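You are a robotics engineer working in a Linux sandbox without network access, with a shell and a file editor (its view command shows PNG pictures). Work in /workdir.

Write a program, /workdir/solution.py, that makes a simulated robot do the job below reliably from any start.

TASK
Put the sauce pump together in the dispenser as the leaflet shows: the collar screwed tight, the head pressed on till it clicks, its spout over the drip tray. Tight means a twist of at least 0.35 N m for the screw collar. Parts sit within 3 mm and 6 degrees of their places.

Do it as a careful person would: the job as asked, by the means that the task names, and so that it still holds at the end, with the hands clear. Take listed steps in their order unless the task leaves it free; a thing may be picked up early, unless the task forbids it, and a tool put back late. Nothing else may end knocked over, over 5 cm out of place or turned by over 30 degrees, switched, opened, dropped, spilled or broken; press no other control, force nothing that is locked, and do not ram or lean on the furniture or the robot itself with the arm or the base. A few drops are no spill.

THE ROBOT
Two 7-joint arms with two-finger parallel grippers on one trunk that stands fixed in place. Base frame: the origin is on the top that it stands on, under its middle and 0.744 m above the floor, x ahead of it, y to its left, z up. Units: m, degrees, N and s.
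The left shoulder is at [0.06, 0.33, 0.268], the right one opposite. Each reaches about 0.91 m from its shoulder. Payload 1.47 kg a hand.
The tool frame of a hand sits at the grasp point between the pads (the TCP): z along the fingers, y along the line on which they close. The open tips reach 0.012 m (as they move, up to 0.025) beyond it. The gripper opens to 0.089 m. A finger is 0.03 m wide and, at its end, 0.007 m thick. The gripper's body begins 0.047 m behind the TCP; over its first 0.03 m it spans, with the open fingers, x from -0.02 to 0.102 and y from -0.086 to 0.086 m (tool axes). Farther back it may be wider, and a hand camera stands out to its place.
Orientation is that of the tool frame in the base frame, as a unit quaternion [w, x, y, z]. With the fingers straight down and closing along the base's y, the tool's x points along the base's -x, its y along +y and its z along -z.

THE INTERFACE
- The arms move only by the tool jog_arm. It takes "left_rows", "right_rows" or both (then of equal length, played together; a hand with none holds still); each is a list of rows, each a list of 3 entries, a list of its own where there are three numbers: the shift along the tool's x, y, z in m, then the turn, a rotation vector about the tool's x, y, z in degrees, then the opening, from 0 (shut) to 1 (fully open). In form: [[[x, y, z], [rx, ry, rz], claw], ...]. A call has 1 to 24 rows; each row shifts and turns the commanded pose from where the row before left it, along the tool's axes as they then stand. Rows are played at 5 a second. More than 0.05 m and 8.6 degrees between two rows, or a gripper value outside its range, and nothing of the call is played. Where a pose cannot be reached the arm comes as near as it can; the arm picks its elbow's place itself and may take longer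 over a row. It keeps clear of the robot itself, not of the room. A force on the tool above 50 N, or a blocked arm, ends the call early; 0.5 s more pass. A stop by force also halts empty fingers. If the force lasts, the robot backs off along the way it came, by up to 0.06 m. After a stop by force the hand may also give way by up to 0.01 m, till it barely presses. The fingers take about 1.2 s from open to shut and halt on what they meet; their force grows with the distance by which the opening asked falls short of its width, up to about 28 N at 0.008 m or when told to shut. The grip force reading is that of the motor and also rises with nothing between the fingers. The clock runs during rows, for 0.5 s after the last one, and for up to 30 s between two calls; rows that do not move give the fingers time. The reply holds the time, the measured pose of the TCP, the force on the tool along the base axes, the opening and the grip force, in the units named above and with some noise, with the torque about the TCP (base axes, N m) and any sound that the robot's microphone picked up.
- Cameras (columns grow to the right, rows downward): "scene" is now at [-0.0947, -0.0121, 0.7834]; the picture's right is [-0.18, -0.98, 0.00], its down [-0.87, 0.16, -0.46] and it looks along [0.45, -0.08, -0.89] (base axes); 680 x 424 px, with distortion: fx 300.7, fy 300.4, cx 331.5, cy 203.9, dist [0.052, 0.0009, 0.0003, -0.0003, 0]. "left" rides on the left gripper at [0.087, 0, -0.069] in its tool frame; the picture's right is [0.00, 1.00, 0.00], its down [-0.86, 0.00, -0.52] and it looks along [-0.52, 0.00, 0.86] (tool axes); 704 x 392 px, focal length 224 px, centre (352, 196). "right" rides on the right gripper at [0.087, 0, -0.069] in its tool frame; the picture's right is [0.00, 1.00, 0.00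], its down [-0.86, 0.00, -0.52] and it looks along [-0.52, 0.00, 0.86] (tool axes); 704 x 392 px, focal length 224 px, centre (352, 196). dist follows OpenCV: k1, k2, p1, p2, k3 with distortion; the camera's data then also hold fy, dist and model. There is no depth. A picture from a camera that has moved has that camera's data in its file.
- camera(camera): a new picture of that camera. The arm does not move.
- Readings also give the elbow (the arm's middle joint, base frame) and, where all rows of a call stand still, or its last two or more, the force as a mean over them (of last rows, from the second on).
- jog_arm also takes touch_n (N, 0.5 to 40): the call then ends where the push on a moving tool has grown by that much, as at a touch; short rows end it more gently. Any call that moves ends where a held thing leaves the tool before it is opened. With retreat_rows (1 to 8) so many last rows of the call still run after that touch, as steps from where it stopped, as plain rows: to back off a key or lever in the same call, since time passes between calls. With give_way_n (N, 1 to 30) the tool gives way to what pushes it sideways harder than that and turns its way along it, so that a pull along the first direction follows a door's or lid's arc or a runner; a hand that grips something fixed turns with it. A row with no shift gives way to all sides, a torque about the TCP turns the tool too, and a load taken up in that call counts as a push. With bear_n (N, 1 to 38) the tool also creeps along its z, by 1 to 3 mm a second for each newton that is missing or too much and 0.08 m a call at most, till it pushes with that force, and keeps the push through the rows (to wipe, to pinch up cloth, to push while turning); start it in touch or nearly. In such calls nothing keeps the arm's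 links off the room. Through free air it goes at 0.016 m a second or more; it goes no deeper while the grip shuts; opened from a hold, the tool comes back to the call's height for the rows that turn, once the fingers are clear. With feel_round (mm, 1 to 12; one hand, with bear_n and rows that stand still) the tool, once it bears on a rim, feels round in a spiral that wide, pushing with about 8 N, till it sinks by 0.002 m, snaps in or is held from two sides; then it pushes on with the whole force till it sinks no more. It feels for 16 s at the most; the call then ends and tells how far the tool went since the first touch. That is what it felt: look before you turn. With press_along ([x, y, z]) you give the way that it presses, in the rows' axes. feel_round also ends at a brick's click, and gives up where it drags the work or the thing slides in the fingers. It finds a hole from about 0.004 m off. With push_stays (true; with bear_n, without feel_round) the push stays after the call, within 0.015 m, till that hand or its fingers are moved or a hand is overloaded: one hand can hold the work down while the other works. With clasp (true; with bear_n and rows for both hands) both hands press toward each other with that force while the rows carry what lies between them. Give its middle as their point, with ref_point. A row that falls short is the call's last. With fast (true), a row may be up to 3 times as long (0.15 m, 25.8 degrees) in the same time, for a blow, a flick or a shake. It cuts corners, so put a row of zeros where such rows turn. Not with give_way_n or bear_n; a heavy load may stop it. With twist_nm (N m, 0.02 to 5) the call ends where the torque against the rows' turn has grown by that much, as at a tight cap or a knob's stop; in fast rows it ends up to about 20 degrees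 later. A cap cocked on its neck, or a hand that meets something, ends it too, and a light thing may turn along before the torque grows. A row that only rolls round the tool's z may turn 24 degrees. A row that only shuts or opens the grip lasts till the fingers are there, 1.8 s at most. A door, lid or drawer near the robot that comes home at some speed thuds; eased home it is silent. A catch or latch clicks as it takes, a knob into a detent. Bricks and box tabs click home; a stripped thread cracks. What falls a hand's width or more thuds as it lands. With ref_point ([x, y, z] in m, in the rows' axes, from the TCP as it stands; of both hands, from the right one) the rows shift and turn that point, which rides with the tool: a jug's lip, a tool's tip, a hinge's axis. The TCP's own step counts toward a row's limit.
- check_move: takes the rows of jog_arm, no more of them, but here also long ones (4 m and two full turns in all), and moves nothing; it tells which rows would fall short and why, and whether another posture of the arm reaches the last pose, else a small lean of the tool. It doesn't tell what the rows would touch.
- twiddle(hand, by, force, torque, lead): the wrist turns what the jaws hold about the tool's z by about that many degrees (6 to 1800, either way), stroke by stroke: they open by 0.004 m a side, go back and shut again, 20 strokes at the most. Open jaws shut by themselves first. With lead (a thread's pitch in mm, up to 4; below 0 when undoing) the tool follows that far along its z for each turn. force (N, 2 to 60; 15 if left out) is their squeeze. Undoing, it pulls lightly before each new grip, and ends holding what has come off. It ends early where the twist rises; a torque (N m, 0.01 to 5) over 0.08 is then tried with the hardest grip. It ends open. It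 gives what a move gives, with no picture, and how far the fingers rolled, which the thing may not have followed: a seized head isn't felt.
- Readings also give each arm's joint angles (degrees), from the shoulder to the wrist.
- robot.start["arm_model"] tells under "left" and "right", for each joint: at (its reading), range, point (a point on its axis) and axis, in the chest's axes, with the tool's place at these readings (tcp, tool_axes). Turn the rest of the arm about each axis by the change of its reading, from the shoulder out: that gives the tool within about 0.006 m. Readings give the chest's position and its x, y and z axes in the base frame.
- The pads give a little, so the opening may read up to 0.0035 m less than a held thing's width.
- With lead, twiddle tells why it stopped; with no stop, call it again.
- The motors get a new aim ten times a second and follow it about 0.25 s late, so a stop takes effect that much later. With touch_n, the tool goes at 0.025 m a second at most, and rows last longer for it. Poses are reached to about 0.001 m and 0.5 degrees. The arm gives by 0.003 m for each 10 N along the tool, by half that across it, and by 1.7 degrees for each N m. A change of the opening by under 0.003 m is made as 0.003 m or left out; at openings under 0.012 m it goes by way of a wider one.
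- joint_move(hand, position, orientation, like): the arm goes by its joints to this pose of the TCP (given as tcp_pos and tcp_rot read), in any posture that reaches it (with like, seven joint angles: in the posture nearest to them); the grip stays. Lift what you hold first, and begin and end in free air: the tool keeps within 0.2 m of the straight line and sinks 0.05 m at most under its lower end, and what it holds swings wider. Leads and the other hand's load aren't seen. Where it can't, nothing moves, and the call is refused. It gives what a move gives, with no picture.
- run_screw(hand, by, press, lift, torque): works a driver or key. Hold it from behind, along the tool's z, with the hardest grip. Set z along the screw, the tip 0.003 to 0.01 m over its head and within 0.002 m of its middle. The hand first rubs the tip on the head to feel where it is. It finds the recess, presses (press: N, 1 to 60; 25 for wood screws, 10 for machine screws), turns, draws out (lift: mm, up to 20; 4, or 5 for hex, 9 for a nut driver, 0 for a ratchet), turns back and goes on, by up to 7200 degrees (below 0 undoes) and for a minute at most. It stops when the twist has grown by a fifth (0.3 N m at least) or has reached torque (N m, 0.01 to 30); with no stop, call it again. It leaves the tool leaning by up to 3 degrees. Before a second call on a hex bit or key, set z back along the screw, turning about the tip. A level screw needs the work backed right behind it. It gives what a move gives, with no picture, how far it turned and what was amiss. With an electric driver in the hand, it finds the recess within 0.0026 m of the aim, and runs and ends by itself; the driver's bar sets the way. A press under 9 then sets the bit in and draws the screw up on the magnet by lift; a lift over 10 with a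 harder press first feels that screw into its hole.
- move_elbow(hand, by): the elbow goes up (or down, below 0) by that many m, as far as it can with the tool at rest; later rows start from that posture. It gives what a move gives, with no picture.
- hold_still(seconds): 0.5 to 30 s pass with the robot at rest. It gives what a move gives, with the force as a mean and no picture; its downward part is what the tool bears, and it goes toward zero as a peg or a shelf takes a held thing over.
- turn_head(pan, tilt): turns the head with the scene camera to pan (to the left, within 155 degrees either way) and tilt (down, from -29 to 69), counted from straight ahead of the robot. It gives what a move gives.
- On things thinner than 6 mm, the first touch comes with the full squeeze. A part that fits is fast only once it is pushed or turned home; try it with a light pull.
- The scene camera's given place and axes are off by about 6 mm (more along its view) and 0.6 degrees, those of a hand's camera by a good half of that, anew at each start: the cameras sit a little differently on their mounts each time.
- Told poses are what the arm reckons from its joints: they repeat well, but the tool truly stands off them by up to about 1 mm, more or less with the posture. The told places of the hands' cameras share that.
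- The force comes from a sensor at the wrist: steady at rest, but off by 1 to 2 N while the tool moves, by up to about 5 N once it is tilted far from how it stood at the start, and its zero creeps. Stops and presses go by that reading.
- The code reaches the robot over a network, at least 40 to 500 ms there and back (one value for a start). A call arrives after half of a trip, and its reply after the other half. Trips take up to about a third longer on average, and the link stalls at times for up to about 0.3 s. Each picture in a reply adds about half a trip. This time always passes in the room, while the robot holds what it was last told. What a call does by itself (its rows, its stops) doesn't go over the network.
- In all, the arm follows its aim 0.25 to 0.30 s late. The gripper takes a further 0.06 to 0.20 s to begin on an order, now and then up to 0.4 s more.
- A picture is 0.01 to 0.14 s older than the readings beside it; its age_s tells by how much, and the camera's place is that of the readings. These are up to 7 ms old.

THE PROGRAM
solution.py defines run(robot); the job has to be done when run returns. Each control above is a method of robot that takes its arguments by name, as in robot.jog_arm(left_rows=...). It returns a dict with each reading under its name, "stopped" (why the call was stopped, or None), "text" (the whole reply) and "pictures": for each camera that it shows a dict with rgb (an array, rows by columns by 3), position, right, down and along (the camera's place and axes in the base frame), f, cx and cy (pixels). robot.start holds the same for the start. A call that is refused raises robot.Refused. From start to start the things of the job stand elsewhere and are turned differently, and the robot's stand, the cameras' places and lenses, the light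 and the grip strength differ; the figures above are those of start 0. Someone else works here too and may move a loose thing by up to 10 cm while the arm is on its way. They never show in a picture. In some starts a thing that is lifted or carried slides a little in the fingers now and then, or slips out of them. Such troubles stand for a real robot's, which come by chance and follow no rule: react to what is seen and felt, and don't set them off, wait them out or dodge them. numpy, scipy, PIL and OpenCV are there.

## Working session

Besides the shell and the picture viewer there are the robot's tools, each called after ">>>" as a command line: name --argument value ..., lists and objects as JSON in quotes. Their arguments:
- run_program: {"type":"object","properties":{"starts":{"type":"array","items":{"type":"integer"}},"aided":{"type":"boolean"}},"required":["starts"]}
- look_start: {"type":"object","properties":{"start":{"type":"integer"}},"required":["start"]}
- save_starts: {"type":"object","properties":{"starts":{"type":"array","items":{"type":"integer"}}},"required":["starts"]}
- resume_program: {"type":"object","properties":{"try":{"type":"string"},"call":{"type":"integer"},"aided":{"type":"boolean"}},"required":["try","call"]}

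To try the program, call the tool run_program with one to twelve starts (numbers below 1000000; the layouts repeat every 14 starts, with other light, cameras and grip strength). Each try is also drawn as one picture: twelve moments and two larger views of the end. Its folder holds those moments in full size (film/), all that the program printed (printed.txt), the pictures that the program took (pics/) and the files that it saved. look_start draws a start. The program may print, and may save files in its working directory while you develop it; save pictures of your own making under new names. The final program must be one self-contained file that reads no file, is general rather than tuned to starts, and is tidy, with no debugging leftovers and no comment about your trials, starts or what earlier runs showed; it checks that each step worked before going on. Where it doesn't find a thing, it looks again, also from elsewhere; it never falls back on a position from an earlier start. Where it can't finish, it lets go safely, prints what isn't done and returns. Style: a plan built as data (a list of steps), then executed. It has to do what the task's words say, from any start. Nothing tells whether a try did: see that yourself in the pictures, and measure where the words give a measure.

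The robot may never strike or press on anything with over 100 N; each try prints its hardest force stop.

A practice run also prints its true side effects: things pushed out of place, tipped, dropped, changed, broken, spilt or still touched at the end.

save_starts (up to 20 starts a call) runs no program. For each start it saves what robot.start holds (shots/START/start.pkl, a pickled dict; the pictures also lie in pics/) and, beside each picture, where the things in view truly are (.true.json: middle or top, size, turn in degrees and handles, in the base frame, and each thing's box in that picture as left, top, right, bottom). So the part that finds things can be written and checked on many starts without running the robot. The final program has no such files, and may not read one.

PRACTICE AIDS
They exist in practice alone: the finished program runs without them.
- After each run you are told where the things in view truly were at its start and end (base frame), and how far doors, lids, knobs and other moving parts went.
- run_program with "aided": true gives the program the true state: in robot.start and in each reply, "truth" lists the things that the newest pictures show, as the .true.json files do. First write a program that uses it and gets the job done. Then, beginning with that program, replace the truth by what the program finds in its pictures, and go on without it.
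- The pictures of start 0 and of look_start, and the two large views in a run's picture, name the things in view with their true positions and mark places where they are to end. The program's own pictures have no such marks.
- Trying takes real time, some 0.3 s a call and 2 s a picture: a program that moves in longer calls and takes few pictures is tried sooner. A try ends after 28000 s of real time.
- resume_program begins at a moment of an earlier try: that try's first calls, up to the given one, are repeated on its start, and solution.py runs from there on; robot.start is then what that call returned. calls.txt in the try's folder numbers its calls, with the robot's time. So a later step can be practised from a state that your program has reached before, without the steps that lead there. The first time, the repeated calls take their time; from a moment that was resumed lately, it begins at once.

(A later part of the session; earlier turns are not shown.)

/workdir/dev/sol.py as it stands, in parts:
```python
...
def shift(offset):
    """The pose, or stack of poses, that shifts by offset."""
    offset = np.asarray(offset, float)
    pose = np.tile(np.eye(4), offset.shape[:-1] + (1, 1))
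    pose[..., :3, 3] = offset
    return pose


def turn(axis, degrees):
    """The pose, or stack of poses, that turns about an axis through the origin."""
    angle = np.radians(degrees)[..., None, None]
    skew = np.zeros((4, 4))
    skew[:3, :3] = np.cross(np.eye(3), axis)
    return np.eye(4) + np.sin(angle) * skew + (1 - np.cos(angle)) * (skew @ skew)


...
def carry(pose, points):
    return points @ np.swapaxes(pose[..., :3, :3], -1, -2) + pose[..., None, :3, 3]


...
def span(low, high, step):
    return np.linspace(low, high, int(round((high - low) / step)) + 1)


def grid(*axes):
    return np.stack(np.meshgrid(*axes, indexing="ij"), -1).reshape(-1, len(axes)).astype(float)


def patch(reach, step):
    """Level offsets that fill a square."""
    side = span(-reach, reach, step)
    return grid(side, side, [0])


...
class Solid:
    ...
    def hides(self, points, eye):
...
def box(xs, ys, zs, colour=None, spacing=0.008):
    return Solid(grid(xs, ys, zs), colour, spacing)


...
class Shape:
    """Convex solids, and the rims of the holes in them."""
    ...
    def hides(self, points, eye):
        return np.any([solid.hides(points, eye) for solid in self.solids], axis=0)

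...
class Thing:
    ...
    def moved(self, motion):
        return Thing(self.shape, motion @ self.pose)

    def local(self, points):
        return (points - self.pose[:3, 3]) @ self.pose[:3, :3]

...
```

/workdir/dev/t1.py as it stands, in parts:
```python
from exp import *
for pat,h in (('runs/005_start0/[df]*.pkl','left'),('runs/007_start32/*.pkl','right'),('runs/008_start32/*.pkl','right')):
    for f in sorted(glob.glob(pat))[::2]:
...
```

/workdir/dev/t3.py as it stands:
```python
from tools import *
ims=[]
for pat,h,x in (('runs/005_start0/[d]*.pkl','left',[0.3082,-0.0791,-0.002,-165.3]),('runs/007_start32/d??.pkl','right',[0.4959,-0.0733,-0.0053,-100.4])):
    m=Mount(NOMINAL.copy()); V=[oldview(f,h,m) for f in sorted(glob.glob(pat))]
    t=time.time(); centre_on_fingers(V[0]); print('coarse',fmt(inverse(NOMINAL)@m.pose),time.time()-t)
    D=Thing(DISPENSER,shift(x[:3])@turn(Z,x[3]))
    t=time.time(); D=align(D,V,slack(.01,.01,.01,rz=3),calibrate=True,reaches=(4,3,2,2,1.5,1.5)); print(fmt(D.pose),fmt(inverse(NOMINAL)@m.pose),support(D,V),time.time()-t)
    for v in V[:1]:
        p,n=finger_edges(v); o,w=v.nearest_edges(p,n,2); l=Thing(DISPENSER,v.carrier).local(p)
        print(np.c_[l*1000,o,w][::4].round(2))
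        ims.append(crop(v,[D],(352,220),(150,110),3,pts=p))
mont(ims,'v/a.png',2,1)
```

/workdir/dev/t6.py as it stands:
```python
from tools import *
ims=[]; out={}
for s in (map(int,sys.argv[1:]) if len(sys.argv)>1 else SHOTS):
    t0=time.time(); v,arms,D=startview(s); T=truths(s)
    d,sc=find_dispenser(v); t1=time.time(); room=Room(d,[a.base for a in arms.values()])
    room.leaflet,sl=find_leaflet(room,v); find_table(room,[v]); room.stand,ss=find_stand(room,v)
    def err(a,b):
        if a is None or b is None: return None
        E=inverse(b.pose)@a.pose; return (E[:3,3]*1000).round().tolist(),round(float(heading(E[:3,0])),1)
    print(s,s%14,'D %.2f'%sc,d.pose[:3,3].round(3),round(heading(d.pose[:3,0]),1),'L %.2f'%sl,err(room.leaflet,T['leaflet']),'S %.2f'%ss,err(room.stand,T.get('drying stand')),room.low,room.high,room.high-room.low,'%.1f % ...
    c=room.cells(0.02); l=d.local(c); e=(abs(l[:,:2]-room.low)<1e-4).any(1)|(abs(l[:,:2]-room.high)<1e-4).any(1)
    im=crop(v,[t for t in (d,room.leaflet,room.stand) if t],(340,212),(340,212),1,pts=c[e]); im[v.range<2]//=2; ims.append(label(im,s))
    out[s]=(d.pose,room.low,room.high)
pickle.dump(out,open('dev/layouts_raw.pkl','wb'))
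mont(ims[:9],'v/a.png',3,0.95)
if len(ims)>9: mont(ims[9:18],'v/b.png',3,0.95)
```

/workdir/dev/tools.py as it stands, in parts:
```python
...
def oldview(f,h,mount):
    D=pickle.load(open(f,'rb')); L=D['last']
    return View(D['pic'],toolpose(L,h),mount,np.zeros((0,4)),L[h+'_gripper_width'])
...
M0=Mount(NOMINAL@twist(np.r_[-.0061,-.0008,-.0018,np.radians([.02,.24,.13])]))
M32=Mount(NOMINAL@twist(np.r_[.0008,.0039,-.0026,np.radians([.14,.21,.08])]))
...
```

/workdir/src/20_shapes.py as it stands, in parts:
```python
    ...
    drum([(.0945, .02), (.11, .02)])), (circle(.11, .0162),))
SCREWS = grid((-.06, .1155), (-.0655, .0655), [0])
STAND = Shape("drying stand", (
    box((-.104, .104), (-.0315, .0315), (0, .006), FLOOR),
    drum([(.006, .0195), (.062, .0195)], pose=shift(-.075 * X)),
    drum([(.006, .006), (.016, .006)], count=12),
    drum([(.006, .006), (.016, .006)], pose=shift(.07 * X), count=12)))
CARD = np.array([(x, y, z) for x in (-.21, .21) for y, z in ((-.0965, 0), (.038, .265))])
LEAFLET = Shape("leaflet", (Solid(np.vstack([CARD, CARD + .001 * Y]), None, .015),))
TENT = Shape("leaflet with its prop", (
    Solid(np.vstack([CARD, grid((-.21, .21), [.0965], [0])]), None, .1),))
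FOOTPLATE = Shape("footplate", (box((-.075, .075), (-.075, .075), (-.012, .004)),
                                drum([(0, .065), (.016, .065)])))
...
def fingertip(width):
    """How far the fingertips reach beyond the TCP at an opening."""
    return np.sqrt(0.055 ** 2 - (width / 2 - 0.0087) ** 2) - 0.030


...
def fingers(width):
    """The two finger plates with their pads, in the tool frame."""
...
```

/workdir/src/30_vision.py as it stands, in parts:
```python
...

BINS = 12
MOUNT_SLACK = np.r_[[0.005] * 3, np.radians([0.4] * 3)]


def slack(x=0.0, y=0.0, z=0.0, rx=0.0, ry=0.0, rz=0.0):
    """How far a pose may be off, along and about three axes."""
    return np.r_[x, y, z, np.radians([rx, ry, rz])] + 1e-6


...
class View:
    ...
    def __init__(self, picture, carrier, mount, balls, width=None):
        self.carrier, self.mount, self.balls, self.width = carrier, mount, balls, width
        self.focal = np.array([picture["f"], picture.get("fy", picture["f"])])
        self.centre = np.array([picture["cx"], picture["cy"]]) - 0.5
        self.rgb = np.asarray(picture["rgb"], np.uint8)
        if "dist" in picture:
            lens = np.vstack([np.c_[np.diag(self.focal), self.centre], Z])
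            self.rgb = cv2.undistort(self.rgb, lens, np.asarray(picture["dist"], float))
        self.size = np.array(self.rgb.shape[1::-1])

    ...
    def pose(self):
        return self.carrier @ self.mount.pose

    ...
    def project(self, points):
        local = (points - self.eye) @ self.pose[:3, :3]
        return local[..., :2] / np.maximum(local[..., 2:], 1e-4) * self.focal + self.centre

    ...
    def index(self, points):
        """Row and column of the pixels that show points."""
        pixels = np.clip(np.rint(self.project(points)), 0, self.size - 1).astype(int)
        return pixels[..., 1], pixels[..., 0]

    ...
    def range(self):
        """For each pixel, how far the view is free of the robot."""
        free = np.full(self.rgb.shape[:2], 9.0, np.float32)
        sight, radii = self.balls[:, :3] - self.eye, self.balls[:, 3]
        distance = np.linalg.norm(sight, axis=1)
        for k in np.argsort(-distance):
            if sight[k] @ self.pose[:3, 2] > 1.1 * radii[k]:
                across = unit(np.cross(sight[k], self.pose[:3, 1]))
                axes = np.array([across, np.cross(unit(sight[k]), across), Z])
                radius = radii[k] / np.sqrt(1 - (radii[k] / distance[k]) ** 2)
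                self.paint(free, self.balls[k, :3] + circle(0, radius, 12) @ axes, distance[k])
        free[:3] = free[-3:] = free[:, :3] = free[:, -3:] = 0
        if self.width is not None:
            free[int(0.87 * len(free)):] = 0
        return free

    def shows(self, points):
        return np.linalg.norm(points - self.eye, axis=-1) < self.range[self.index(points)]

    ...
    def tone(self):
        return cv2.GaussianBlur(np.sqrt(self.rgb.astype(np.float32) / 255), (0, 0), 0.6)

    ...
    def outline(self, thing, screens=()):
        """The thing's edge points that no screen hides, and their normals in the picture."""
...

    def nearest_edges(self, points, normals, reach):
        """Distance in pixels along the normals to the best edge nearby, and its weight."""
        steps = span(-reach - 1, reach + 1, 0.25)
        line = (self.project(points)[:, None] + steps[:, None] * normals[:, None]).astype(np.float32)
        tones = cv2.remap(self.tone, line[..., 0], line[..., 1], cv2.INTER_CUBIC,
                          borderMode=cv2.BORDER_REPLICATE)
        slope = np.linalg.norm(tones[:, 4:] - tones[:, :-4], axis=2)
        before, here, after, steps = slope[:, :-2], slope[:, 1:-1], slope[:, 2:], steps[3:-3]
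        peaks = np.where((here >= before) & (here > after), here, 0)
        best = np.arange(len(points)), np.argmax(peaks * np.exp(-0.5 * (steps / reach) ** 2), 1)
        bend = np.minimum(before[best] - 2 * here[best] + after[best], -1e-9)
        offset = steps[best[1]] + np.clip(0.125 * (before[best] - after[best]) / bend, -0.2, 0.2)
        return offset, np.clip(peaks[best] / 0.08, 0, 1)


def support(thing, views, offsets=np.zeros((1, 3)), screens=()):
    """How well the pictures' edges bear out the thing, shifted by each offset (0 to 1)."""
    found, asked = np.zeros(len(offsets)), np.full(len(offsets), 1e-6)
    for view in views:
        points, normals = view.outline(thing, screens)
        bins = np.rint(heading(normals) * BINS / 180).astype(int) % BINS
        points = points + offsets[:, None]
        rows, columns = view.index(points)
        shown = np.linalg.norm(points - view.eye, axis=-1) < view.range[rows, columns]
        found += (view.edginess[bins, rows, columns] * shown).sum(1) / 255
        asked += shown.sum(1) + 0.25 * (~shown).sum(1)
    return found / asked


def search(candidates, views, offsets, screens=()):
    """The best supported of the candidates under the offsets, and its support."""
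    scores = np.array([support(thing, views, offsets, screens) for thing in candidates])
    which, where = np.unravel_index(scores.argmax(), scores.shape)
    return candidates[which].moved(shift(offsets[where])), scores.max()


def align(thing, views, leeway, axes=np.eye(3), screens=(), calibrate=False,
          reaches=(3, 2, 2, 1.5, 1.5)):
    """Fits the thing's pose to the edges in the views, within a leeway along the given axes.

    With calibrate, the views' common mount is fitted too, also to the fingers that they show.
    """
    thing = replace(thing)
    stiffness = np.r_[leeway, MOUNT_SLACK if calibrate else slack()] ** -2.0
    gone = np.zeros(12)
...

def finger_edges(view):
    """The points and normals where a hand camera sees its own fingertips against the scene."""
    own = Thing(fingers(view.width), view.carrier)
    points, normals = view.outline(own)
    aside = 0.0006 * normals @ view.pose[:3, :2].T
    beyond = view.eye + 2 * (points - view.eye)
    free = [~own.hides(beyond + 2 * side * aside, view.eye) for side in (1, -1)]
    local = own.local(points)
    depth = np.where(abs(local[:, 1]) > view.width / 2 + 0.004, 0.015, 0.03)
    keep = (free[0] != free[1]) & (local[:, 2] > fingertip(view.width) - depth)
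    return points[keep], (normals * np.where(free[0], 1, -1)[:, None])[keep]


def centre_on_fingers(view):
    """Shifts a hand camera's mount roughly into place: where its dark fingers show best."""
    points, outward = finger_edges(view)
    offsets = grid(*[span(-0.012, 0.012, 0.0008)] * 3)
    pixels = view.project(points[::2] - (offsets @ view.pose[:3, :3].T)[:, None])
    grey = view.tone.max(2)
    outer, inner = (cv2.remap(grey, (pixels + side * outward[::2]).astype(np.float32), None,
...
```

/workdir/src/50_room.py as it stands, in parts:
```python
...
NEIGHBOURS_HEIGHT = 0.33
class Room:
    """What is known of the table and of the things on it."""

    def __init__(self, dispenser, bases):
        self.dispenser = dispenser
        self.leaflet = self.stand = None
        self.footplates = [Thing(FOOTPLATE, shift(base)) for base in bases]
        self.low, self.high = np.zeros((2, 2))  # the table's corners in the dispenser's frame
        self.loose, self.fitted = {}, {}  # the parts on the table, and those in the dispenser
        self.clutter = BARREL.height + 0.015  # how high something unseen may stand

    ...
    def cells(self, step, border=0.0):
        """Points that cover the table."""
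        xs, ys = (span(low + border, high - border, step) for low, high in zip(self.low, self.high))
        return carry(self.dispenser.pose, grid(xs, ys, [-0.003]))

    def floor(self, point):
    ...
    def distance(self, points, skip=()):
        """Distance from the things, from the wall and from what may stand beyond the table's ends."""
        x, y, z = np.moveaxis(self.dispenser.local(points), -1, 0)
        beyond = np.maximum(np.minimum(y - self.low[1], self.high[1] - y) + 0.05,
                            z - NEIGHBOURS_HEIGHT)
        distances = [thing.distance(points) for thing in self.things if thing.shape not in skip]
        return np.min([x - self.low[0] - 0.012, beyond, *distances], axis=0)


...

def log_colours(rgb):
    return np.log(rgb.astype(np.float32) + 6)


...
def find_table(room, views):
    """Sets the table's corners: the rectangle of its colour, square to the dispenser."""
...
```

View /workdir/v/a.png

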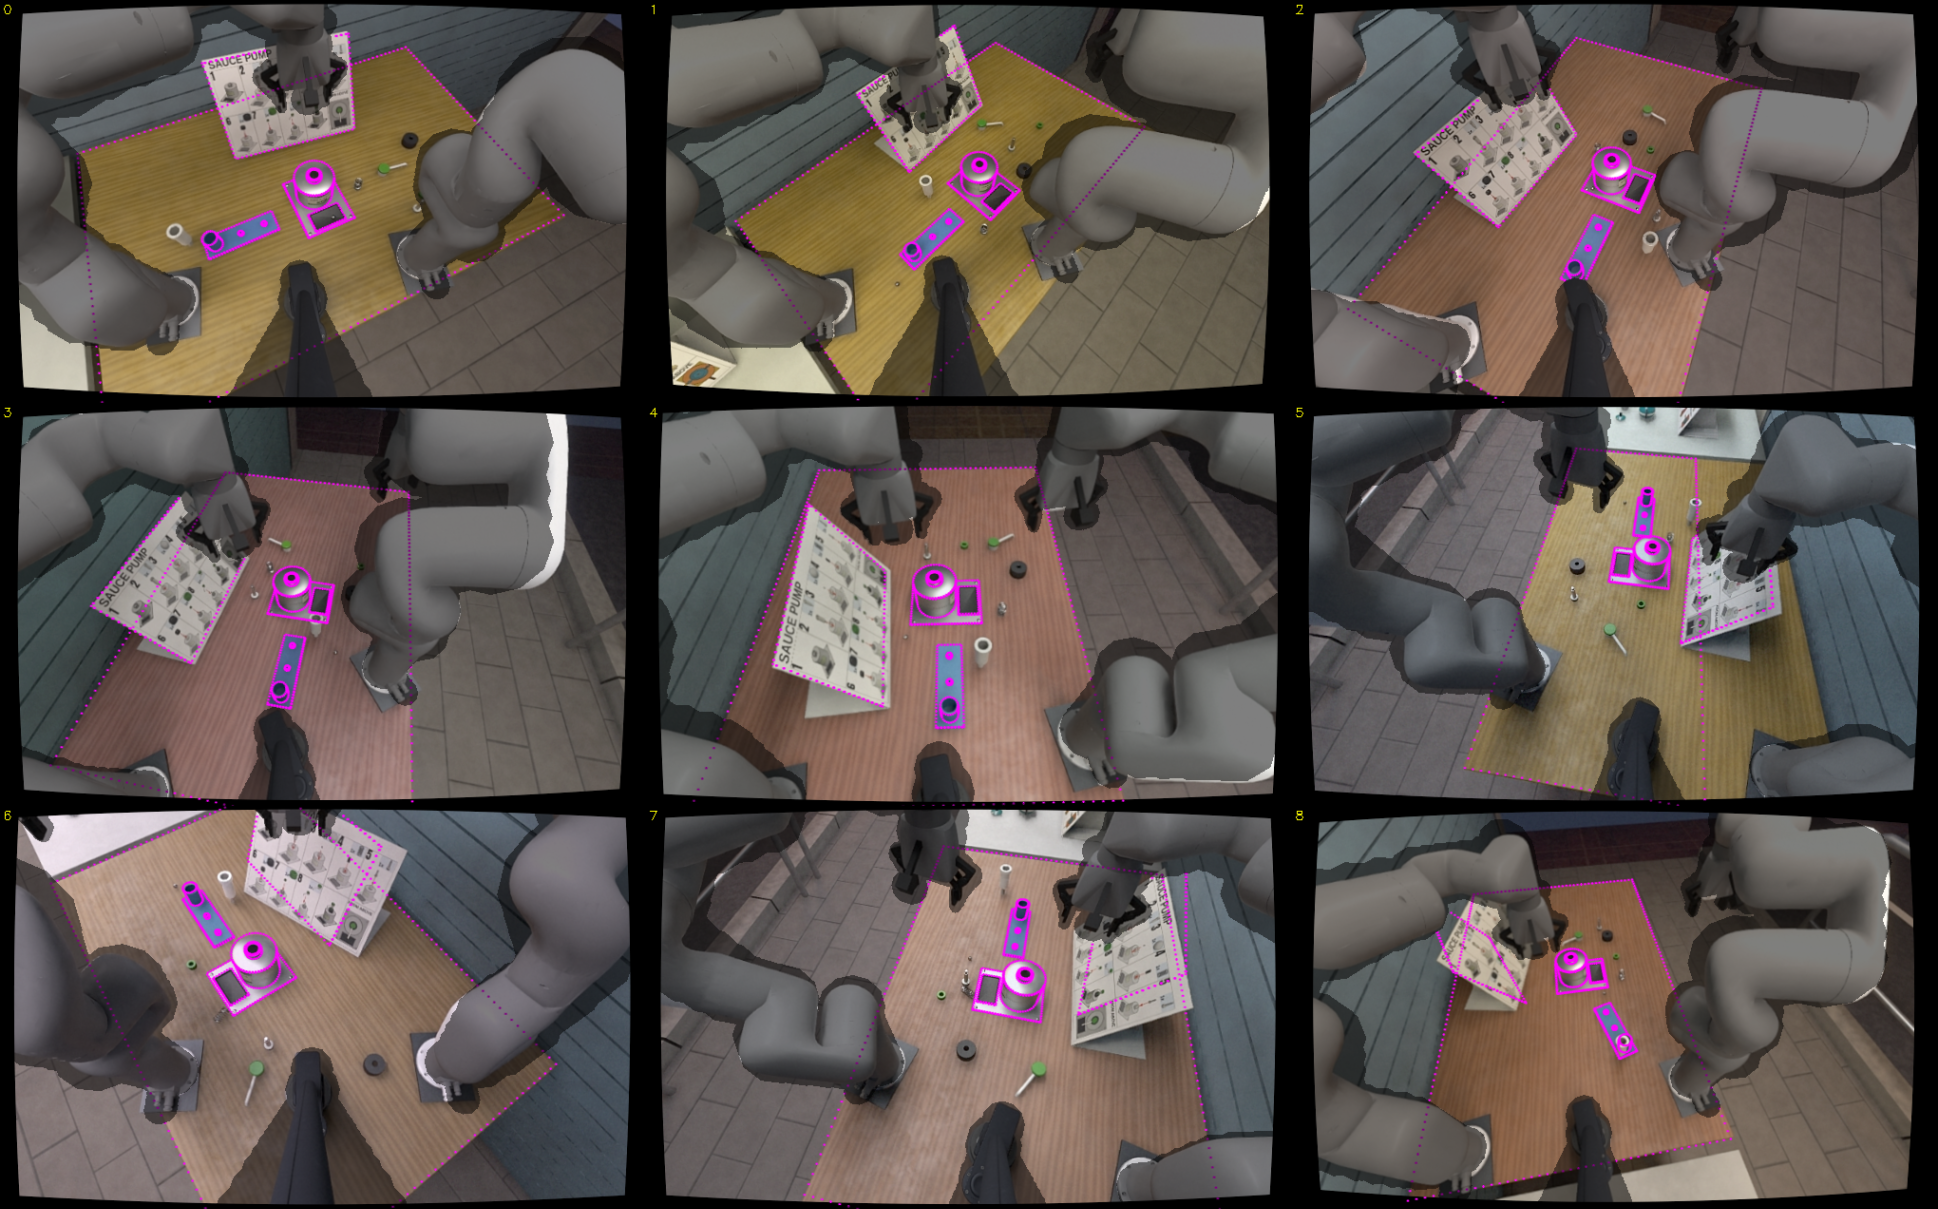

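```bash
cd /workdir; python3 - <<'E'
s=open('src/50_room.py').read()
a=s.index('def log_colours')
s=s[:a]+'''def find_counter(room, views):
    """The counter, which the dispenser is screwed square to, and its support."""
    level = room.dispenser.pose @ shift(-0.003 * Z)
    turned = [Thing(COUNTER, level @ turn(Z, angle)) for angle in span(-2, 2, 0.5)]
    return search(turned, views, patch(0.08, 0.004))


def find_leaflet(room, views):
    """The leaflet behind the dispenser, and its support."""
    behind = room.dispenser.pose @ shift((-0.28, 0, -0.003))
    turned = [Thing(LEAFLET, behind @ turn(Z, 90 + angle)) for angle in span(-40, 40, 2)]
    offsets = grid(span(-.15, .15, .005), span(-.25, .25, .005), [0]) @ behind[:3, :3].T
    return refit(search(turned, views, offsets)[0], views)


def find_stand(room, views):
    """The drying stand, as the blue thing on the counter, and its support."""
    places, blue = room.cells(0.006) + 0.006 * Z, []
    for view in views:
        red, _, deep = np.log(view.rgb[view.index(places)] + 6.0).T
        shown = view.shows(places)
        blue.append(places[shown & (deep - red > 0.45) & (deep - np.median(deep[shown]) > 0.3)])
    blue = np.vstack(blue)
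    if len(blue) < 50:
        return None, 0
    middle = np.r_[np.median(blue, axis=0)[:2], room.top]
    turned = [Thing(STAND, shift(middle) @ turn(Z, angle)) for angle in range(0, 360, 4)]
    return refit(search(turned, views, patch(0.06, 0.004))[0], views)


def refit(thing, views):
    """A piece of furniture fitted to the views from near its pose, and its support."""
    turned = [Thing(thing.shape, thing.pose @ turn(Z, angle)) for angle in span(-3, 3, 1)]
    thing = align(search(turned, views, patch(0.027, 0.003))[0], views, slack(.01, .01, .001, rz=3))
    return thing, support(thing, views)[0]
'''
s=s.replace('''        self.leaflet = self.stand = None
''','''        self.counter = self.leaflet = self.stand = None
''').replace('''        self.low, self.high = np.zeros((2, 2))  # the table's corners in the dispenser's frame
''','')
s=s.replace('''        """Points that cover the table."""
        xs, ys = (span(low + border, high - border, step) for low, high in zip(self.low, self.high))
        return carry(self.dispenser.pose, grid(xs, ys, [-0.003]))
''','''        """Points that cover the counter."""
        xs, ys = (span(low + border, high - border, step) for low, high in (DEPTH, LENGTH))
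        return carry(self.counter.pose, grid(xs, ys, [0])) * (1, 1, 0) + self.top * Z
''')
s=s.replace('''        x, y, z = np.moveaxis(self.dispenser.local(points), -1, 0)
        beyond = np.maximum(np.minimum(y - self.low[1], self.high[1] - y) + 0.05,
                            z - NEIGHBOURS_HEIGHT)''','''        x, y, z = np.moveaxis(self.counter.local(points), -1, 0)
        beyond = np.maximum(LENGTH[1] + 0.05 - abs(y), z - NEIGHBOURS_HEIGHT)''').replace("x - self.low[0] - 0.012","x - DEPTH[0] - 0.012")
s=s.replace("the table's ends","the counter's ends").replace("of the table and","of the counter and").replace("parts on the table","parts on the counter")
open('src/50_room.py','w').write(s)
s=open('src/20_shapes.py').read()
s=s.replace('FOOTPLATE =','''DEPTH, LENGTH = (-.47, .385), (-.65, .65)
COUNTER = Shape("counter", (box(DEPTH, LENGTH, (-.001, 0), spacing=.025),))
FOOTPLATE =''')
open('src/20_shapes.py','w').write(s)
s=open('src/30_vision.py').read()
s=s.replace('''        if "dist" in picture:
            lens = np.vstack([np.c_[np.diag(self.focal), self.centre], Z])
            self.rgb = cv2.undistort(self.rgb, lens, np.asarray(picture["dist"], float))
''','''        self.field = np.full(self.rgb.shape[:2], 255, np.uint8)
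        if "dist" in picture:
            lens = np.vstack([np.c_[np.diag(self.focal), self.centre], Z]), np.array(picture["dist"])
            self.rgb, self.field = cv2.undistort(self.rgb, *lens), cv2.undistort(self.field, *lens)
        if width is not None:
            self.field[int(0.87 * len(self.field)):] = 0  # the gripper's own body
''')
s=s.replace('''        free[:3] = free[-3:] = free[:, :3] = free[:, -3:] = 0
        if self.width is not None:
            free[int(0.87 * len(free)):] = 0
        return free
''','''        return free * (cv2.erode(self.field, np.ones((7, 7)), borderValue=0) == 255)
''')
open('src/30_vision.py','w').write(s)
s=open('dev/t6.py').read()
s=s.replace("room.leaflet,sl=find_leaflet(room,v); find_table(room,[v]); room.stand,ss=find_stand(room,v)","room.leaflet,sl=find_leaflet(room,[v]); room.counter,sk=find_counter(room,[v]); room.stand,ss=find_stand(room,[v])")
s=s.replace("room.low,room.high,room.high-room.low,","'C %.2f'%sk,err(room.counter,d),err(T['leaflet'],d),")
s=s.replace("    c=room.cells(0.02); l=d.local(c); e=(abs(l[:,:2]-room.low)<1e-4).any(1)|(abs(l[:,:2]-room.high)<1e-4).any(1)\n","").replace(",pts=c[e]","").replace("(d,room.leaflet,room.stand)","(d,room.leaflet,room.stand,room.counter)").replace("(d.pose,room.low,room.high)","d.pose")
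open('dev/t6.py','w').write(s)
E
python3 dev/t6.py
```

```text
0 0 D 0.63 [ 0.308 -0.084 -0.   ] -165.5 L 0.58 ([5.0, 3.0, 2.0], -1.0) S 0.55 ([4.0, 0.0, 1.0], -0.6) C 0.52 ([0.0, 0.0, -3.0], 0.0) ([-293.0, 33.0, -4.0], 83.5) 1.8 4.2
1 1 D 0.61 [ 0.33  -0.181 -0.   ] -148.0 L 0.60 ([-2.0, -5.0, 6.0], 1.9) S 0.54 ([5.0, -7.0, 5.0], 0.0) C 0.44 ([-8.0, -5.0, -3.0], 1.5) ([-321.0, 66.0, -8.0], 93.0) 1.7 4.2
2 2 D 0.57 [ 0.367 -0.221 -0.   ] -135.5 L 0.59 ([9.0, -1.0, 0.0], 1.3) S 0.49 ([14.0, -1.0, 1.0], 1.0) C 0.38 ([-85.0, -1.0, -3.0], 0.5) ([-314.0, -80.0, -3.0], 82.5) 1.8 4.3
3 3 D 0.56 [ 0.4  -0.21 -0.  ] -127.4 L 0.64 ([3.0, 8.0, 6.0], -0.7) S 0.53 ([-3.0, -5.0, 7.0], 0.0) C 0.43 ([-1.0, -6.0, -3.0], 0.0) ([-319.0, -62.0, -9.0], 86.4) 1.6 4.4
4 4 D 0.59 [ 0.482 -0.064 -0.   ] -100.5 L 0.56 ([-9.0, 28.0, 5.0], -0.2) S 0.56 ([-15.0, 5.0, 5.0], 0.7) C 0.47 ([-8.0, -1.0, -3.0], -0.0) ([-211.0, -85.0, -7.0], 95.5) 1.7 4.4
5 5 D 0.62 [0.524 0.121 0.   ] 103.5 L 0.49 ([2.0, 41.0, 2.0], -5.3) S 0.56 None C 0.45 ([-5.0, -3.0, -3.0], 1.5) ([-212.0, 71.0, -5.0], 85.5) 1.8 4.2
6 6 D 0.60 [ 0.334  0.136 -0.   ] 123.0 L 0.58 ([-6.0, -2.0, 5.0], -0.7) S 0.57 ([2.0, -9.0, 4.0], -0.3) C 0.39 ([6.0, -13.0, -3.0], -0.5) ([-277.0, -105.0, -7.0], 110.0) 1.7 4.3
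7 7 D 0.65 [0.412 0.083 0.   ] 103.3 L 0.49 ([-63.0, 109.0, 2.0], 0.2) S 0.56 ([-5.0, -6.0, 3.0], 0.9) C 0.43 ([-29.0, -34.0, -3.0], 0.5) ([-251.0, -77.0, -6.0], 89.7) 1.7 4.2
8 8 D 0.54 [ 0.564 -0.082 -0.   ] -97.7 L 0.60 ([-6.0, 3.0, 2.0], -0.6) S 0.49 ([-6.0, 1.0, 3.0], -1.0) C 0.51 ([-5.0, -21.0, -3.0], 0.5) ([-282.0, 107.0, -5.0], 79.7) 1.7 4.2
9 9 D 0.67 [ 0.239  0.133 -0.   ] 136.5 L 0.53 ([10.0, 23.0, -2.0], -0.1) S 0.49 ([13.0, 5.0, -3.0], -0.2) C 0.39 ([-105.0, 6.0, -3.0], 0.5) ([-260.0, -106.0, -0.0], 84.5) 1.7 4.1
10 10 D 0.63 [ 0.278 -0.092 -0.   ] -143.1 L 0.57 ([-4.0, 19.0, -1.0], 0.6) S 0.50 None C 0.38 ([-2.0, -3.0, -3.0], -0.0) ([-270.0, 23.0, -2.0], 101.1) 1.6 3.9
11 11 D 0.53 [ 0.318 -0.149 -0.   ] -144.5 L 0.58 ([-14.0, 0.0, 4.0], 0.5) S 0.50 None C 0.38 ([-94.0, -21.0, -3.0], -0.5) ([-295.0, 61.0, -6.0], 106.5) 1.7 4.0
12 12 D 0.54 [ 0.198 -0.258 -0.   ] 177.3 L 0.63 ([-9.0, 19.0, 3.0], -0.4) S 0.56 ([-9.0, 3.0, 3.0], 0.3) C 0.47 ([-4.0, -4.0, -3.0], -0.5) ([-196.0, 8.0, -5.0], 90.7) 1.5 3.9
13 13 D 0.58 [ 0.269 -0.092 -0.   ] -137.7 L 0.61 ([-0.0, 1.0, 6.0], 1.4) S 0.50 None C 0.37 ([-99.0, -8.0, -3.0], 0.5) ([-233.0, 74.0, -9.0], 78.7) 1.7 4.0
14 0 D 0.64 [ 0.308 -0.08   0.   ] -165.5 L 0.56 ([0.0, 4.0, 2.0], -0.9) S 0.56 ([-0.0, 1.0, 1.0], -0.5) C 0.39 ([-47.0, -4.0, -3.0], 0.0) ([-292.0, 37.0, -5.0], 83.5) 1.8 4.2
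15 1 D 0.58 [ 0.327 -0.175 -0.   ] -149.3 L 0.61 ([0.0, -4.0, 6.0], 0.1) S 0.51 ([-2.0, -1.0, 5.0], -1.2) C 0.42 ([-2.0, -27.0, -3.0], -0.5) ([-321.0, 66.0, -8.0], 94.3) 1.8 4.2
16 2 D 0.53 [ 0.364 -0.224 -0.   ] -136.4 L 0.65 ([12.0, 19.0, 0.0], -0.1) S 0.47 ([8.0, -2.0, 1.0], -0.1) C 0.34 ([-3.0, 3.0, -3.0], 0.5) ([-317.0, -85.0, -3.0], 83.4) 1.5 4.1
17 3 D 0.56 [ 0.399 -0.205 -0.   ] -127.3 L 0.62 ([-2.0, 10.0, 6.0], -0.6) S 0.54 ([-6.0, -2.0, 7.0], -0.1) C 0.42 ([3.0, -18.0, -3.0], -0.5) ([-316.0, -57.0, -9.0], 86.3) 1.6 4.1
18 4 D 0.58 [ 0.487 -0.079 -0.   ] -101.0 L 0.58 ([-1.0, 5.0, 4.0], -0.5) S 0.53 ([-2.0, -7.0, 5.0], 0.4) C 0.42 ([-5.0, -17.0, -3.0], 0.5) ([-224.0, -94.0, -7.0], 96.0) 1.8 4.5
19 5 D 0.60 [ 0.52   0.125 -0.   ] 103.0 L 0.47 ([7.0, 4.0, 1.0], -1.1) S 0.54 None C 0.50 ([-5.0, 13.0, -3.0], -0.5) ([-218.0, 65.0, -4.0], 86.0) 1.8 4.3
20 6 D 0.65 [0.345 0.133 0.   ] 123.1 L 0.51 ([-6.0, 41.0, 5.0], -1.0) S 0.58 ([-16.0, 2.0, 4.0], -0.4) C 0.28 ([-9.0, -51.0, -3.0], 1.0) ([-268.0, -97.0, -8.0], 109.9) 1.6 4.2
21 7 D 0.66 [ 0.403  0.089 -0.   ] 102.6 L 0.51 ([1.0, 3.0, 3.0], 0.6) S 0.54 ([4.0, -13.0, 3.0], 0.5) C 0.47 ([2.0, -29.0, -3.0], -0.0) ([-258.0, -88.0, -5.0], 90.4) 1.6 4.1
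22 8 D 0.58 [ 0.576 -0.092  0.   ] -97.4 L 0.49 ([1.0, 25.0, 3.0], 4.9) S 0.46 ([-1.0, -10.0, 3.0], -0.4) C 0.49 ([1.0, -4.0, -3.0], -0.0) ([-289.0, 94.0, -6.0], 79.4) 1.7 4.2
23 9 D 0.67 [ 0.245  0.141 -0.   ] 136.9 L 0.54 ([4.0, 6.0, -2.0], 0.0) S 0.49 ([3.0, 3.0, -3.0], 0.1) C 0.37 ([-3.0, 3.0, -3.0], 0.0) ([-262.0, -95.0, -0.0], 84.1) 1.4 4.1
24 10 D 0.66 [ 0.284 -0.095 -0.   ] -142.1 L 0.54 ([-4.0, 21.0, -0.0], 1.5) S 0.56 None C 0.42 ([-102.0, -1.0, -3.0], -0.0) ([-267.0, 22.0, -2.0], 100.1) 1.7 4.1
25 11 D 0.61 [ 0.324 -0.16  -0.   ] -144.0 L 0.53 ([2.0, 15.0, 3.0], -0.2) S 0.49 None C 0.39 ([-3.0, 2.0, -3.0], 0.0) ([-297.0, 51.0, -6.0], 106.0) 1.7 4.1
26 12 D 0.52 [ 0.191 -0.271 -0.   ] 177.2 L 0.64 ([6.0, 9.0, 2.0], 0.1) S 0.51 ([7.0, -2.0, 3.0], -0.2) C 0.39 ([-4.0, 4.0, -3.0], -1.0) ([-202.0, -6.0, -5.0], 90.8) 1.5 4.0
27 13 D 0.65 [ 0.266 -0.094 -0.   ] -138.3 L 0.59 ([2.0, 13.0, 6.0], 0.4) S 0.47 None C 0.41 ([-91.0, 0.0, -3.0], -0.5) ([-238.0, 72.0, -9.0], 79.3) 1.7 3.9
28 0 D 0.61 [ 0.311 -0.086 -0.   ] -165.1 L 0.54 ([7.0, 13.0, 2.0], 0.2) S 0.53 ([9.0, -0.0, 1.0], -0.5) C 0.37 ([1.0, 4.0, -3.0], -0.0) ([-291.0, 33.0, -4.0], 83.1) 1.7 4.0
34 6 D 0.64 [ 0.333  0.145 -0.   ] 123.4 L 0.56 ([-13.0, 4.0, 4.0], -0.4) S 0.56 ([-7.0, -18.0, 4.0], 0.3) C 0.49 ([-2.0, -3.0, -3.0], -0.0) ([-286.0, -99.0, -7.0], 109.6) 1.7 4.0
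35 7 D 0.63 [ 0.395  0.077 -0.   ] 103.2 L 0.60 ([9.0, 13.0, 2.0], 1.1) S 0.52 ([17.0, -2.0, 3.0], 0.6) C 0.52 ([-3.0, -12.0, -3.0], -0.5) ([-249.0, -96.0, -5.0], 89.8) 1.8 4.1
39 11 D 0.63 [ 0.338 -0.157  0.   ] -143.9 L 0.50 ([5.0, 14.0, 4.0], 0.0) S 0.54 None C 0.38 ([-39.0, 14.0, -3.0], 0.5) ([-283.0, 46.0, -7.0], 105.9) 1.6 3.9
1006 12 D 0.54 [ 0.202 -0.278 -0.   ] 178.5 L 0.63 ([5.0, 28.0, 2.0], 1.7) S 0.52 ([11.0, 5.0, 3.0], 1.0) C 0.44 ([-0.0, 4.0, -3.0], -1.0) ([-190.0, -7.0, -5.0], 89.5) 1.6 4.1
500003 7 D 0.60 [ 0.41   0.087 -0.   ] 102.0 L 0.52 ([-2.0, 3.0, 2.0], -0.5) S 0.57 ([-0.0, -6.0, 3.0], -0.2) C 0.57 ([-5.0, -23.0, -3.0], -0.0) ([-254.0, -84.0, -5.0], 91.0) 1.6 4.4
```

```bash
cd /workdir; python3 - <<'E'
s=open('src/50_room.py').read()
a=s.index('def find_counter'); b=s.index('def find_stand')
s=s[:a]+'''def find_leaflet(room, views):
    """The leaflet, as the pale card behind the dispenser, and its support."""
    behind = room.dispenser.pose @ shift((-0.28, 0, -0.003))
    turned = [Thing(LEAFLET, behind @ turn(Z, 90 + angle)) for angle in span(-40, 40, 2.5)]
    offsets = grid(span(-.15, .15, .0075), span(-.24, .24, .0075), [0]) @ behind[:3, :3].T
    return refit(search(turned, views, offsets, pallor)[0], views, pallor)


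'''+s[b:]
s=s.replace('''def refit(thing, views):''','''def refit(thing, views, measure=support):''')
s=s.replace('''    thing = align(search(turned, views, patch(0.027, 0.003))[0], views, slack(.01, .01, .001, rz=3))
    return thing, support(thing, views)[0]''','''    thing, _ = search(turned, views, patch(0.03, 0.003), measure)
    thing = align(thing, views, slack(.003, .003, .001, rz=1))
    return thing, measure(thing, views)[0]''')
s=s.replace("self.counter = self.leaflet","self.leaflet").replace("carry(self.counter.pose, grid(xs, ys, [0])) * (1, 1, 0) + self.top * Z","carry(self.dispenser.pose, grid(xs, ys, [-0.003]))").replace("self.counter.local","self.dispenser.local")
open('src/50_room.py','w').write(s)
s=open('src/20_shapes.py').read()
s=s.replace('''DEPTH, LENGTH = (-.47, .385), (-.65, .65)
COUNTER = Shape("counter", (box(DEPTH, LENGTH, (-.001, 0), spacing=.025),))
''','').replace("SCREWS =","DEPTH, LENGTH = (-.47, .385), (-.65, .65)  # the counter that the dispenser is screwed to\nSCREWS =")
s=s.replace("None, .015),))","None, .012),))")
open('src/20_shapes.py','w').write(s)
s=open('src/30_vision.py').read()
s=s.replace('''    def nearest_edges(''','''    def silhouette(self, thing):
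        """The points where the thing ends in the picture, and their outward normals."""
        points, normals = self.outline(thing)
        beyond = self.eye + 2 * (points - self.eye)
        aside = 0.0015 * normals @ self.pose[:3, :2].T
        ahead, behind = (thing.hides(beyond + side * aside, self.eye) for side in (1, -1))
        return points[ahead != behind], (normals * np.where(ahead, -1, 1)[:, None])[ahead != behind]

    def step_across(self, image, points, outward, depth):
        """How much greater an image is just inside silhouette points than just outside."""
        pixels = self.project(points).astype(np.float32)
        inner, outer = (cv2.remap(image, pixels + (side * outward).astype(np.float32), None,
                                  cv2.INTER_LINEAR) for side in (-depth, depth))
        return inner - outer

    def nearest_edges(''')
s=s.replace("def support(thing, views, offsets=np.zeros((1, 3)), screens=()):","def support(thing, views, offsets=IN_PLACE, screens=()):")
s=s.replace("BINS = 12\n","BINS = 12\nIN_PLACE = np.zeros((1, 3))\n")
a=s.index('def search('); b=s.index('def align(')
s=s[:a]+'''def pallor(thing, views, offsets=IN_PLACE):
    """How well the thing, shifted by each offset, stands out pale from its surroundings."""
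    found, asked = np.zeros(len(offsets)), np.full(len(offsets), 1e-6)
    for view in views:
        points, outward = view.silhouette(thing)
        points = points + offsets[:, None]
        step = view.step_across(np.log(view.tone[..., 2] + 0.1), points, outward, 2)
        shown = view.shows(points)
        found += (np.clip(step / 0.2, -1, 1) * shown).sum(1)
        asked += shown.sum(1) + 0.25 * (~shown).sum(1)
    return found / asked


def search(candidates, views, offsets, measure=support):
    """The candidate and offset that measure best, and that measure."""
    scores = np.array([measure(thing, views, offsets) for thing in candidates])
    which, where = np.unravel_index(scores.argmax(), scores.shape)
    return candidates[which].moved(shift(offsets[where])), scores.max()


'''+s[b:]
a=s.index('def finger_edges')
s=s[:a]+'''def finger_edges(view):
    """The points and normals where a hand camera sees its own fingertips against the scene."""
    own = Thing(fingers(view.width), view.carrier)
    points, outward = view.silhouette(own)
    local = own.local(points)
    depth = np.where(abs(local[:, 1]) > view.width / 2 + 0.004, 0.015, 0.03)
    keep = local[:, 2] > fingertip(view.width) - depth
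    return points[keep], outward[keep]


def centre_on_fingers(view):
    """Shifts a hand camera's mount roughly into place: where its dark fingers show best."""
    points, outward = finger_edges(view)
    offsets = grid(*[span(-0.012, 0.012, 0.0008)] * 3)
    points = points - (offsets @ view.pose[:3, :3].T)[:, None]
    step = view.step_across(np.log(view.tone.max(2) + 0.05), points, outward, 1.5)
    view.mount.pose = view.mount.pose @ shift(offsets[np.clip(step, -0.4, 0.4).sum(1).argmin()])
    vars(view).pop("range", None)
'''
open('src/30_vision.py','w').write(s)
s=open('dev/t6.py').read()
s=s.replace(" room.counter,sk=find_counter(room,[v]);","").replace("'C %.2f'%sk,err(room.counter,d),err(T['leaflet'],d),","").replace(",room.counter)",")")
open('dev/t6.py','w').write(s)
E
python3 dev/t6.py | cut -c1-150; python3 dev/t3.py | grep '^[c(]'
cat > dev/t7.py <<'E'
from tools import *
for pat,h,x,m in (('runs/005_start0/[df]*.pkl','left',[0.3083,-0.0789,-0.0024,-165.41],M0),('runs/007_start32/*.pkl','right',[0.4962,-0.0735,-0.0056,-100.5],M32)):
    V=[oldview(f,h,m) for f in sorted(glob.glob(pat))]; P=shift(x[:3])@turn(Z,x[3])
    for ax,rng in ((0,(-.52,-.42)),(0,(.33,.43)),(1,(-.7,-.6)),(1,(.6,.7))):
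        c=span(*rng,.002); o=span(-.45,.35,.01) if ax else span(-.6,.6,.01); S=0
        for v in V:
            G=grid(c,o,[-.003]); G=G if ax==0 else G[:,[1,0,2]]
            W=carry(P,G); I=np.log(v.rgb[v.index(W)][:,0]+6.).reshape(len(c),-1); ok=(v.shows(W)&(np.linalg.norm(W-v.eye,axis=1)<.7)).reshape(len(c),-1).all(0)
            S=S+abs(np.diff(I[:,ok],axis=0)).sum(1)
        print(h,ax,(c[:-1]+.001)[np.argsort(-S)[:3]],np.sort(-S)[:3].round())
E
python3 dev/t7.py
```

```text
0 0 D 0.63 [ 0.308 -0.084 -0.   ] -165.5 L 0.78 ([6.0, 11.0, 2.0], -2.7) S 0.55 ([5.0, 0.0, 1.0], -0.9) 1.8 2.9
1 1 D 0.61 [ 0.33  -0.181 -0.   ] -148.0 L 0.70 ([-1.0, -5.0, 6.0], 1.8) S 0.54 ([5.0, -7.0, 5.0], -0.0) 1.7 2.8
2 2 D 0.57 [ 0.367 -0.221 -0.   ] -135.5 L 0.92 ([10.0, 5.0, 1.0], 0.4) S 0.50 ([14.0, -1.0, 1.0], 1.0) 1.8 3.0
3 3 D 0.56 [ 0.4  -0.21 -0.  ] -127.4 L 0.67 ([3.0, 7.0, 7.0], -0.8) S 0.53 ([-3.0, -5.0, 7.0], -0.0) 1.8 3.0
4 4 D 0.59 [ 0.482 -0.064 -0.   ] -100.5 L 0.63 ([-9.0, 28.0, 5.0], -0.1) S 0.56 ([-15.0, 5.0, 5.0], 0.7) 1.7 3.1
5 5 D 0.62 [0.524 0.121 0.   ] 103.5 L 0.67 ([3.0, 13.0, 1.0], -0.4) S 0.56 None 1.7 2.8
6 6 D 0.60 [ 0.334  0.136 -0.   ] 123.0 L 0.86 ([-6.0, -3.0, 5.0], -0.5) S 0.57 ([2.0, -9.0, 4.0], -0.4) 1.7 2.8
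7 7 D 0.65 [0.412 0.083 0.   ] 103.3 L 0.67 ([-11.0, 17.0, 3.0], 0.9) S 0.57 ([-4.0, -6.0, 4.0], 1.1) 1.7 2.8
8 8 D 0.54 [ 0.564 -0.082 -0.   ] -97.7 L 0.78 ([-7.0, 3.0, 3.0], -0.6) S 0.50 ([-7.0, 2.0, 3.0], -1.1) 1.6 2.8
9 9 D 0.67 [ 0.239  0.133 -0.   ] 136.5 L 0.62 ([9.0, 21.0, -2.0], 0.6) S 0.49 ([13.0, 6.0, -3.0], 0.1) 1.7 2.8
10 10 D 0.63 [ 0.278 -0.092 -0.   ] -143.1 L 0.65 ([-3.0, 15.0, -0.0], -1.3) S 0.50 None 1.6 2.9
11 11 D 0.53 [ 0.318 -0.149 -0.   ] -144.5 L 0.65 ([-13.0, 1.0, 3.0], 0.3) S 0.50 None 1.7 2.7
12 12 D 0.54 [ 0.198 -0.258 -0.   ] 177.3 L 0.70 ([-9.0, 18.0, 3.0], -0.3) S 0.56 ([-9.0, 3.0, 3.0], 0.4) 1.4 2.7
13 13 D 0.58 [ 0.269 -0.092 -0.   ] -137.7 L 0.74 ([0.0, 9.0, 7.0], 1.3) S 0.50 None 1.5 2.7
14 0 D 0.64 [ 0.308 -0.08   0.   ] -165.5 L 0.59 ([1.0, 5.0, 2.0], -0.7) S 0.57 ([-1.0, 1.0, 1.0], -0.3) 1.6 2.6
15 1 D 0.58 [ 0.327 -0.175 -0.   ] -149.3 L 0.72 ([1.0, -4.0, 6.0], -0.0) S 0.50 ([-2.0, -1.0, 5.0], -0.8) 1.6 2.6
16 2 D 0.53 [ 0.364 -0.224 -0.   ] -136.4 L 0.56 ([12.0, 18.0, 1.0], -0.3) S 0.47 ([8.0, -2.0, 1.0], -0.0) 1.3 2.8
17 3 D 0.56 [ 0.399 -0.205 -0.   ] -127.3 L 0.62 ([-2.0, 10.0, 7.0], -0.8) S 0.53 ([-6.0, -3.0, 7.0], -0.1) 1.5 2.7
18 4 D 0.58 [ 0.487 -0.079 -0.   ] -101.0 L 0.70 ([-0.0, 5.0, 4.0], -0.5) S 0.53 ([-3.0, -7.0, 5.0], 0.7) 1.6 2.7
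19 5 D 0.60 [ 0.52   0.125 -0.   ] 103.0 L 0.71 ([6.0, 4.0, 1.0], -1.0) S 0.56 None 1.6 2.8
20 6 D 0.65 [0.345 0.133 0.   ] 123.1 L 0.58 ([-2.0, 14.0, 5.0], 0.4) S 0.58 ([-16.0, 2.0, 4.0], -0.3) 1.6 2.7
21 7 D 0.66 [ 0.403  0.089 -0.   ] 102.6 L 0.60 ([-1.0, 4.0, 2.0], 0.5) S 0.55 ([4.0, -13.0, 3.0], 0.6) 1.6 3.0
22 8 D 0.58 [ 0.576 -0.092  0.   ] -97.4 L 0.64 ([-15.0, -13.0, 2.0], 2.3) S 0.47 ([-1.0, -10.0, 3.0], -0.4) 1.7 2.9
23 9 D 0.67 [ 0.245  0.141 -0.   ] 136.9 L 0.72 ([4.0, 6.0, -2.0], 0.1) S 0.50 ([3.0, 3.0, -3.0], 0.0) 1.5 2.9
24 10 D 0.66 [ 0.284 -0.095 -0.   ] -142.1 L 0.48 ([-6.0, 5.0, 0.0], 0.9) S 0.57 None 1.6 2.8
25 11 D 0.61 [ 0.324 -0.16  -0.   ] -144.0 L 0.67 ([-3.0, 0.0, 3.0], -0.3) S 0.49 None 1.6 2.7
26 12 D 0.52 [ 0.191 -0.271 -0.   ] 177.2 L 0.69 ([6.0, 9.0, 3.0], 0.1) S 0.51 ([7.0, -2.0, 3.0], -0.1) 1.4 2.7
27 13 D 0.65 [ 0.266 -0.094 -0.   ] -138.3 L 0.69 ([3.0, 10.0, 7.0], -0.6) S 0.47 None 1.6 2.7
28 0 D 0.61 [ 0.311 -0.086 -0.   ] -165.1 L 0.64 ([8.0, 7.0, 2.0], 2.1) S 0.53 ([9.0, -0.0, 1.0], -0.3) 1.7 2.8
34 6 D 0.64 [ 0.333  0.145 -0.   ] 123.4 L 0.77 ([-14.0, -2.0, 5.0], 1.7) S 0.56 ([-6.0, -18.0, 5.0], 0.2) 1.7 3.0
35 7 D 0.63 [ 0.395  0.077 -0.   ] 103.2 L 0.69 ([10.0, 13.0, 3.0], 1.0) S 0.54 ([19.0, -2.0, 3.0], 0.8) 1.8 2.9
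39 11 D 0.63 [ 0.338 -0.157  0.   ] -143.9 L 0.64 ([6.0, 14.0, 4.0], -0.1) S 0.54 None 1.6 2.9
1006 12 D 0.54 [ 0.202 -0.278 -0.   ] 178.5 L 0.72 ([6.0, 27.0, 3.0], 1.7) S 0.52 ([11.0, 5.0, 3.0], 1.0) 1.6 2.8
500003 7 D 0.60 [ 0.41   0.087 -0.   ] 102.0 L 0.58 ([3.0, 3.0, 2.0], -0.5) S 0.57 ([-0.0, -6.0, 3.0], -0.0) 1.5 2.6
coarse ([-5.6, -0.8, -1.6], [0.0, 0.0, 0.0]) 0.2230844497680664
([308.3, -78.9, -2.4], [-0.0, 0.0, -165.42]) ([-6.1, -0.7, -1.8], [0.04, 0.24, 0.13]) [0.6545] 0.4355020523071289
coarse ([1.6, 4.0, -2.4], [0.0, 0.0, 0.0]) 0.1734006404876709
([496.2, -73.5, -5.6], [-0.0, -0.0, -100.6]) ([0.8, 3.9, -2.6], [0.14, 0.21, 0.08]) [0.6706] 0.34574174880981445
left 0 [-0.453 -0.469 -0.515] [-10. -10.  -9.]
left 0 [0.385 0.383 0.387] [-38. -31. -21.]
left 1 [-0.699 -0.697 -0.695] [-0. -0. -0.]
left 1 [0.601 0.603 0.605] [-0. -0. -0.]
right 0 [-0.425 -0.421 -0.423] [-5. -5. -5.]
right 0 [0.385 0.387 0.383] [-114.  -98.  -63.]
right 1 [-0.669 -0.667 -0.641] [-2. -2. -2.]
right 1 [0.653 0.655 0.657] [-13.  -9.  -7.]
```

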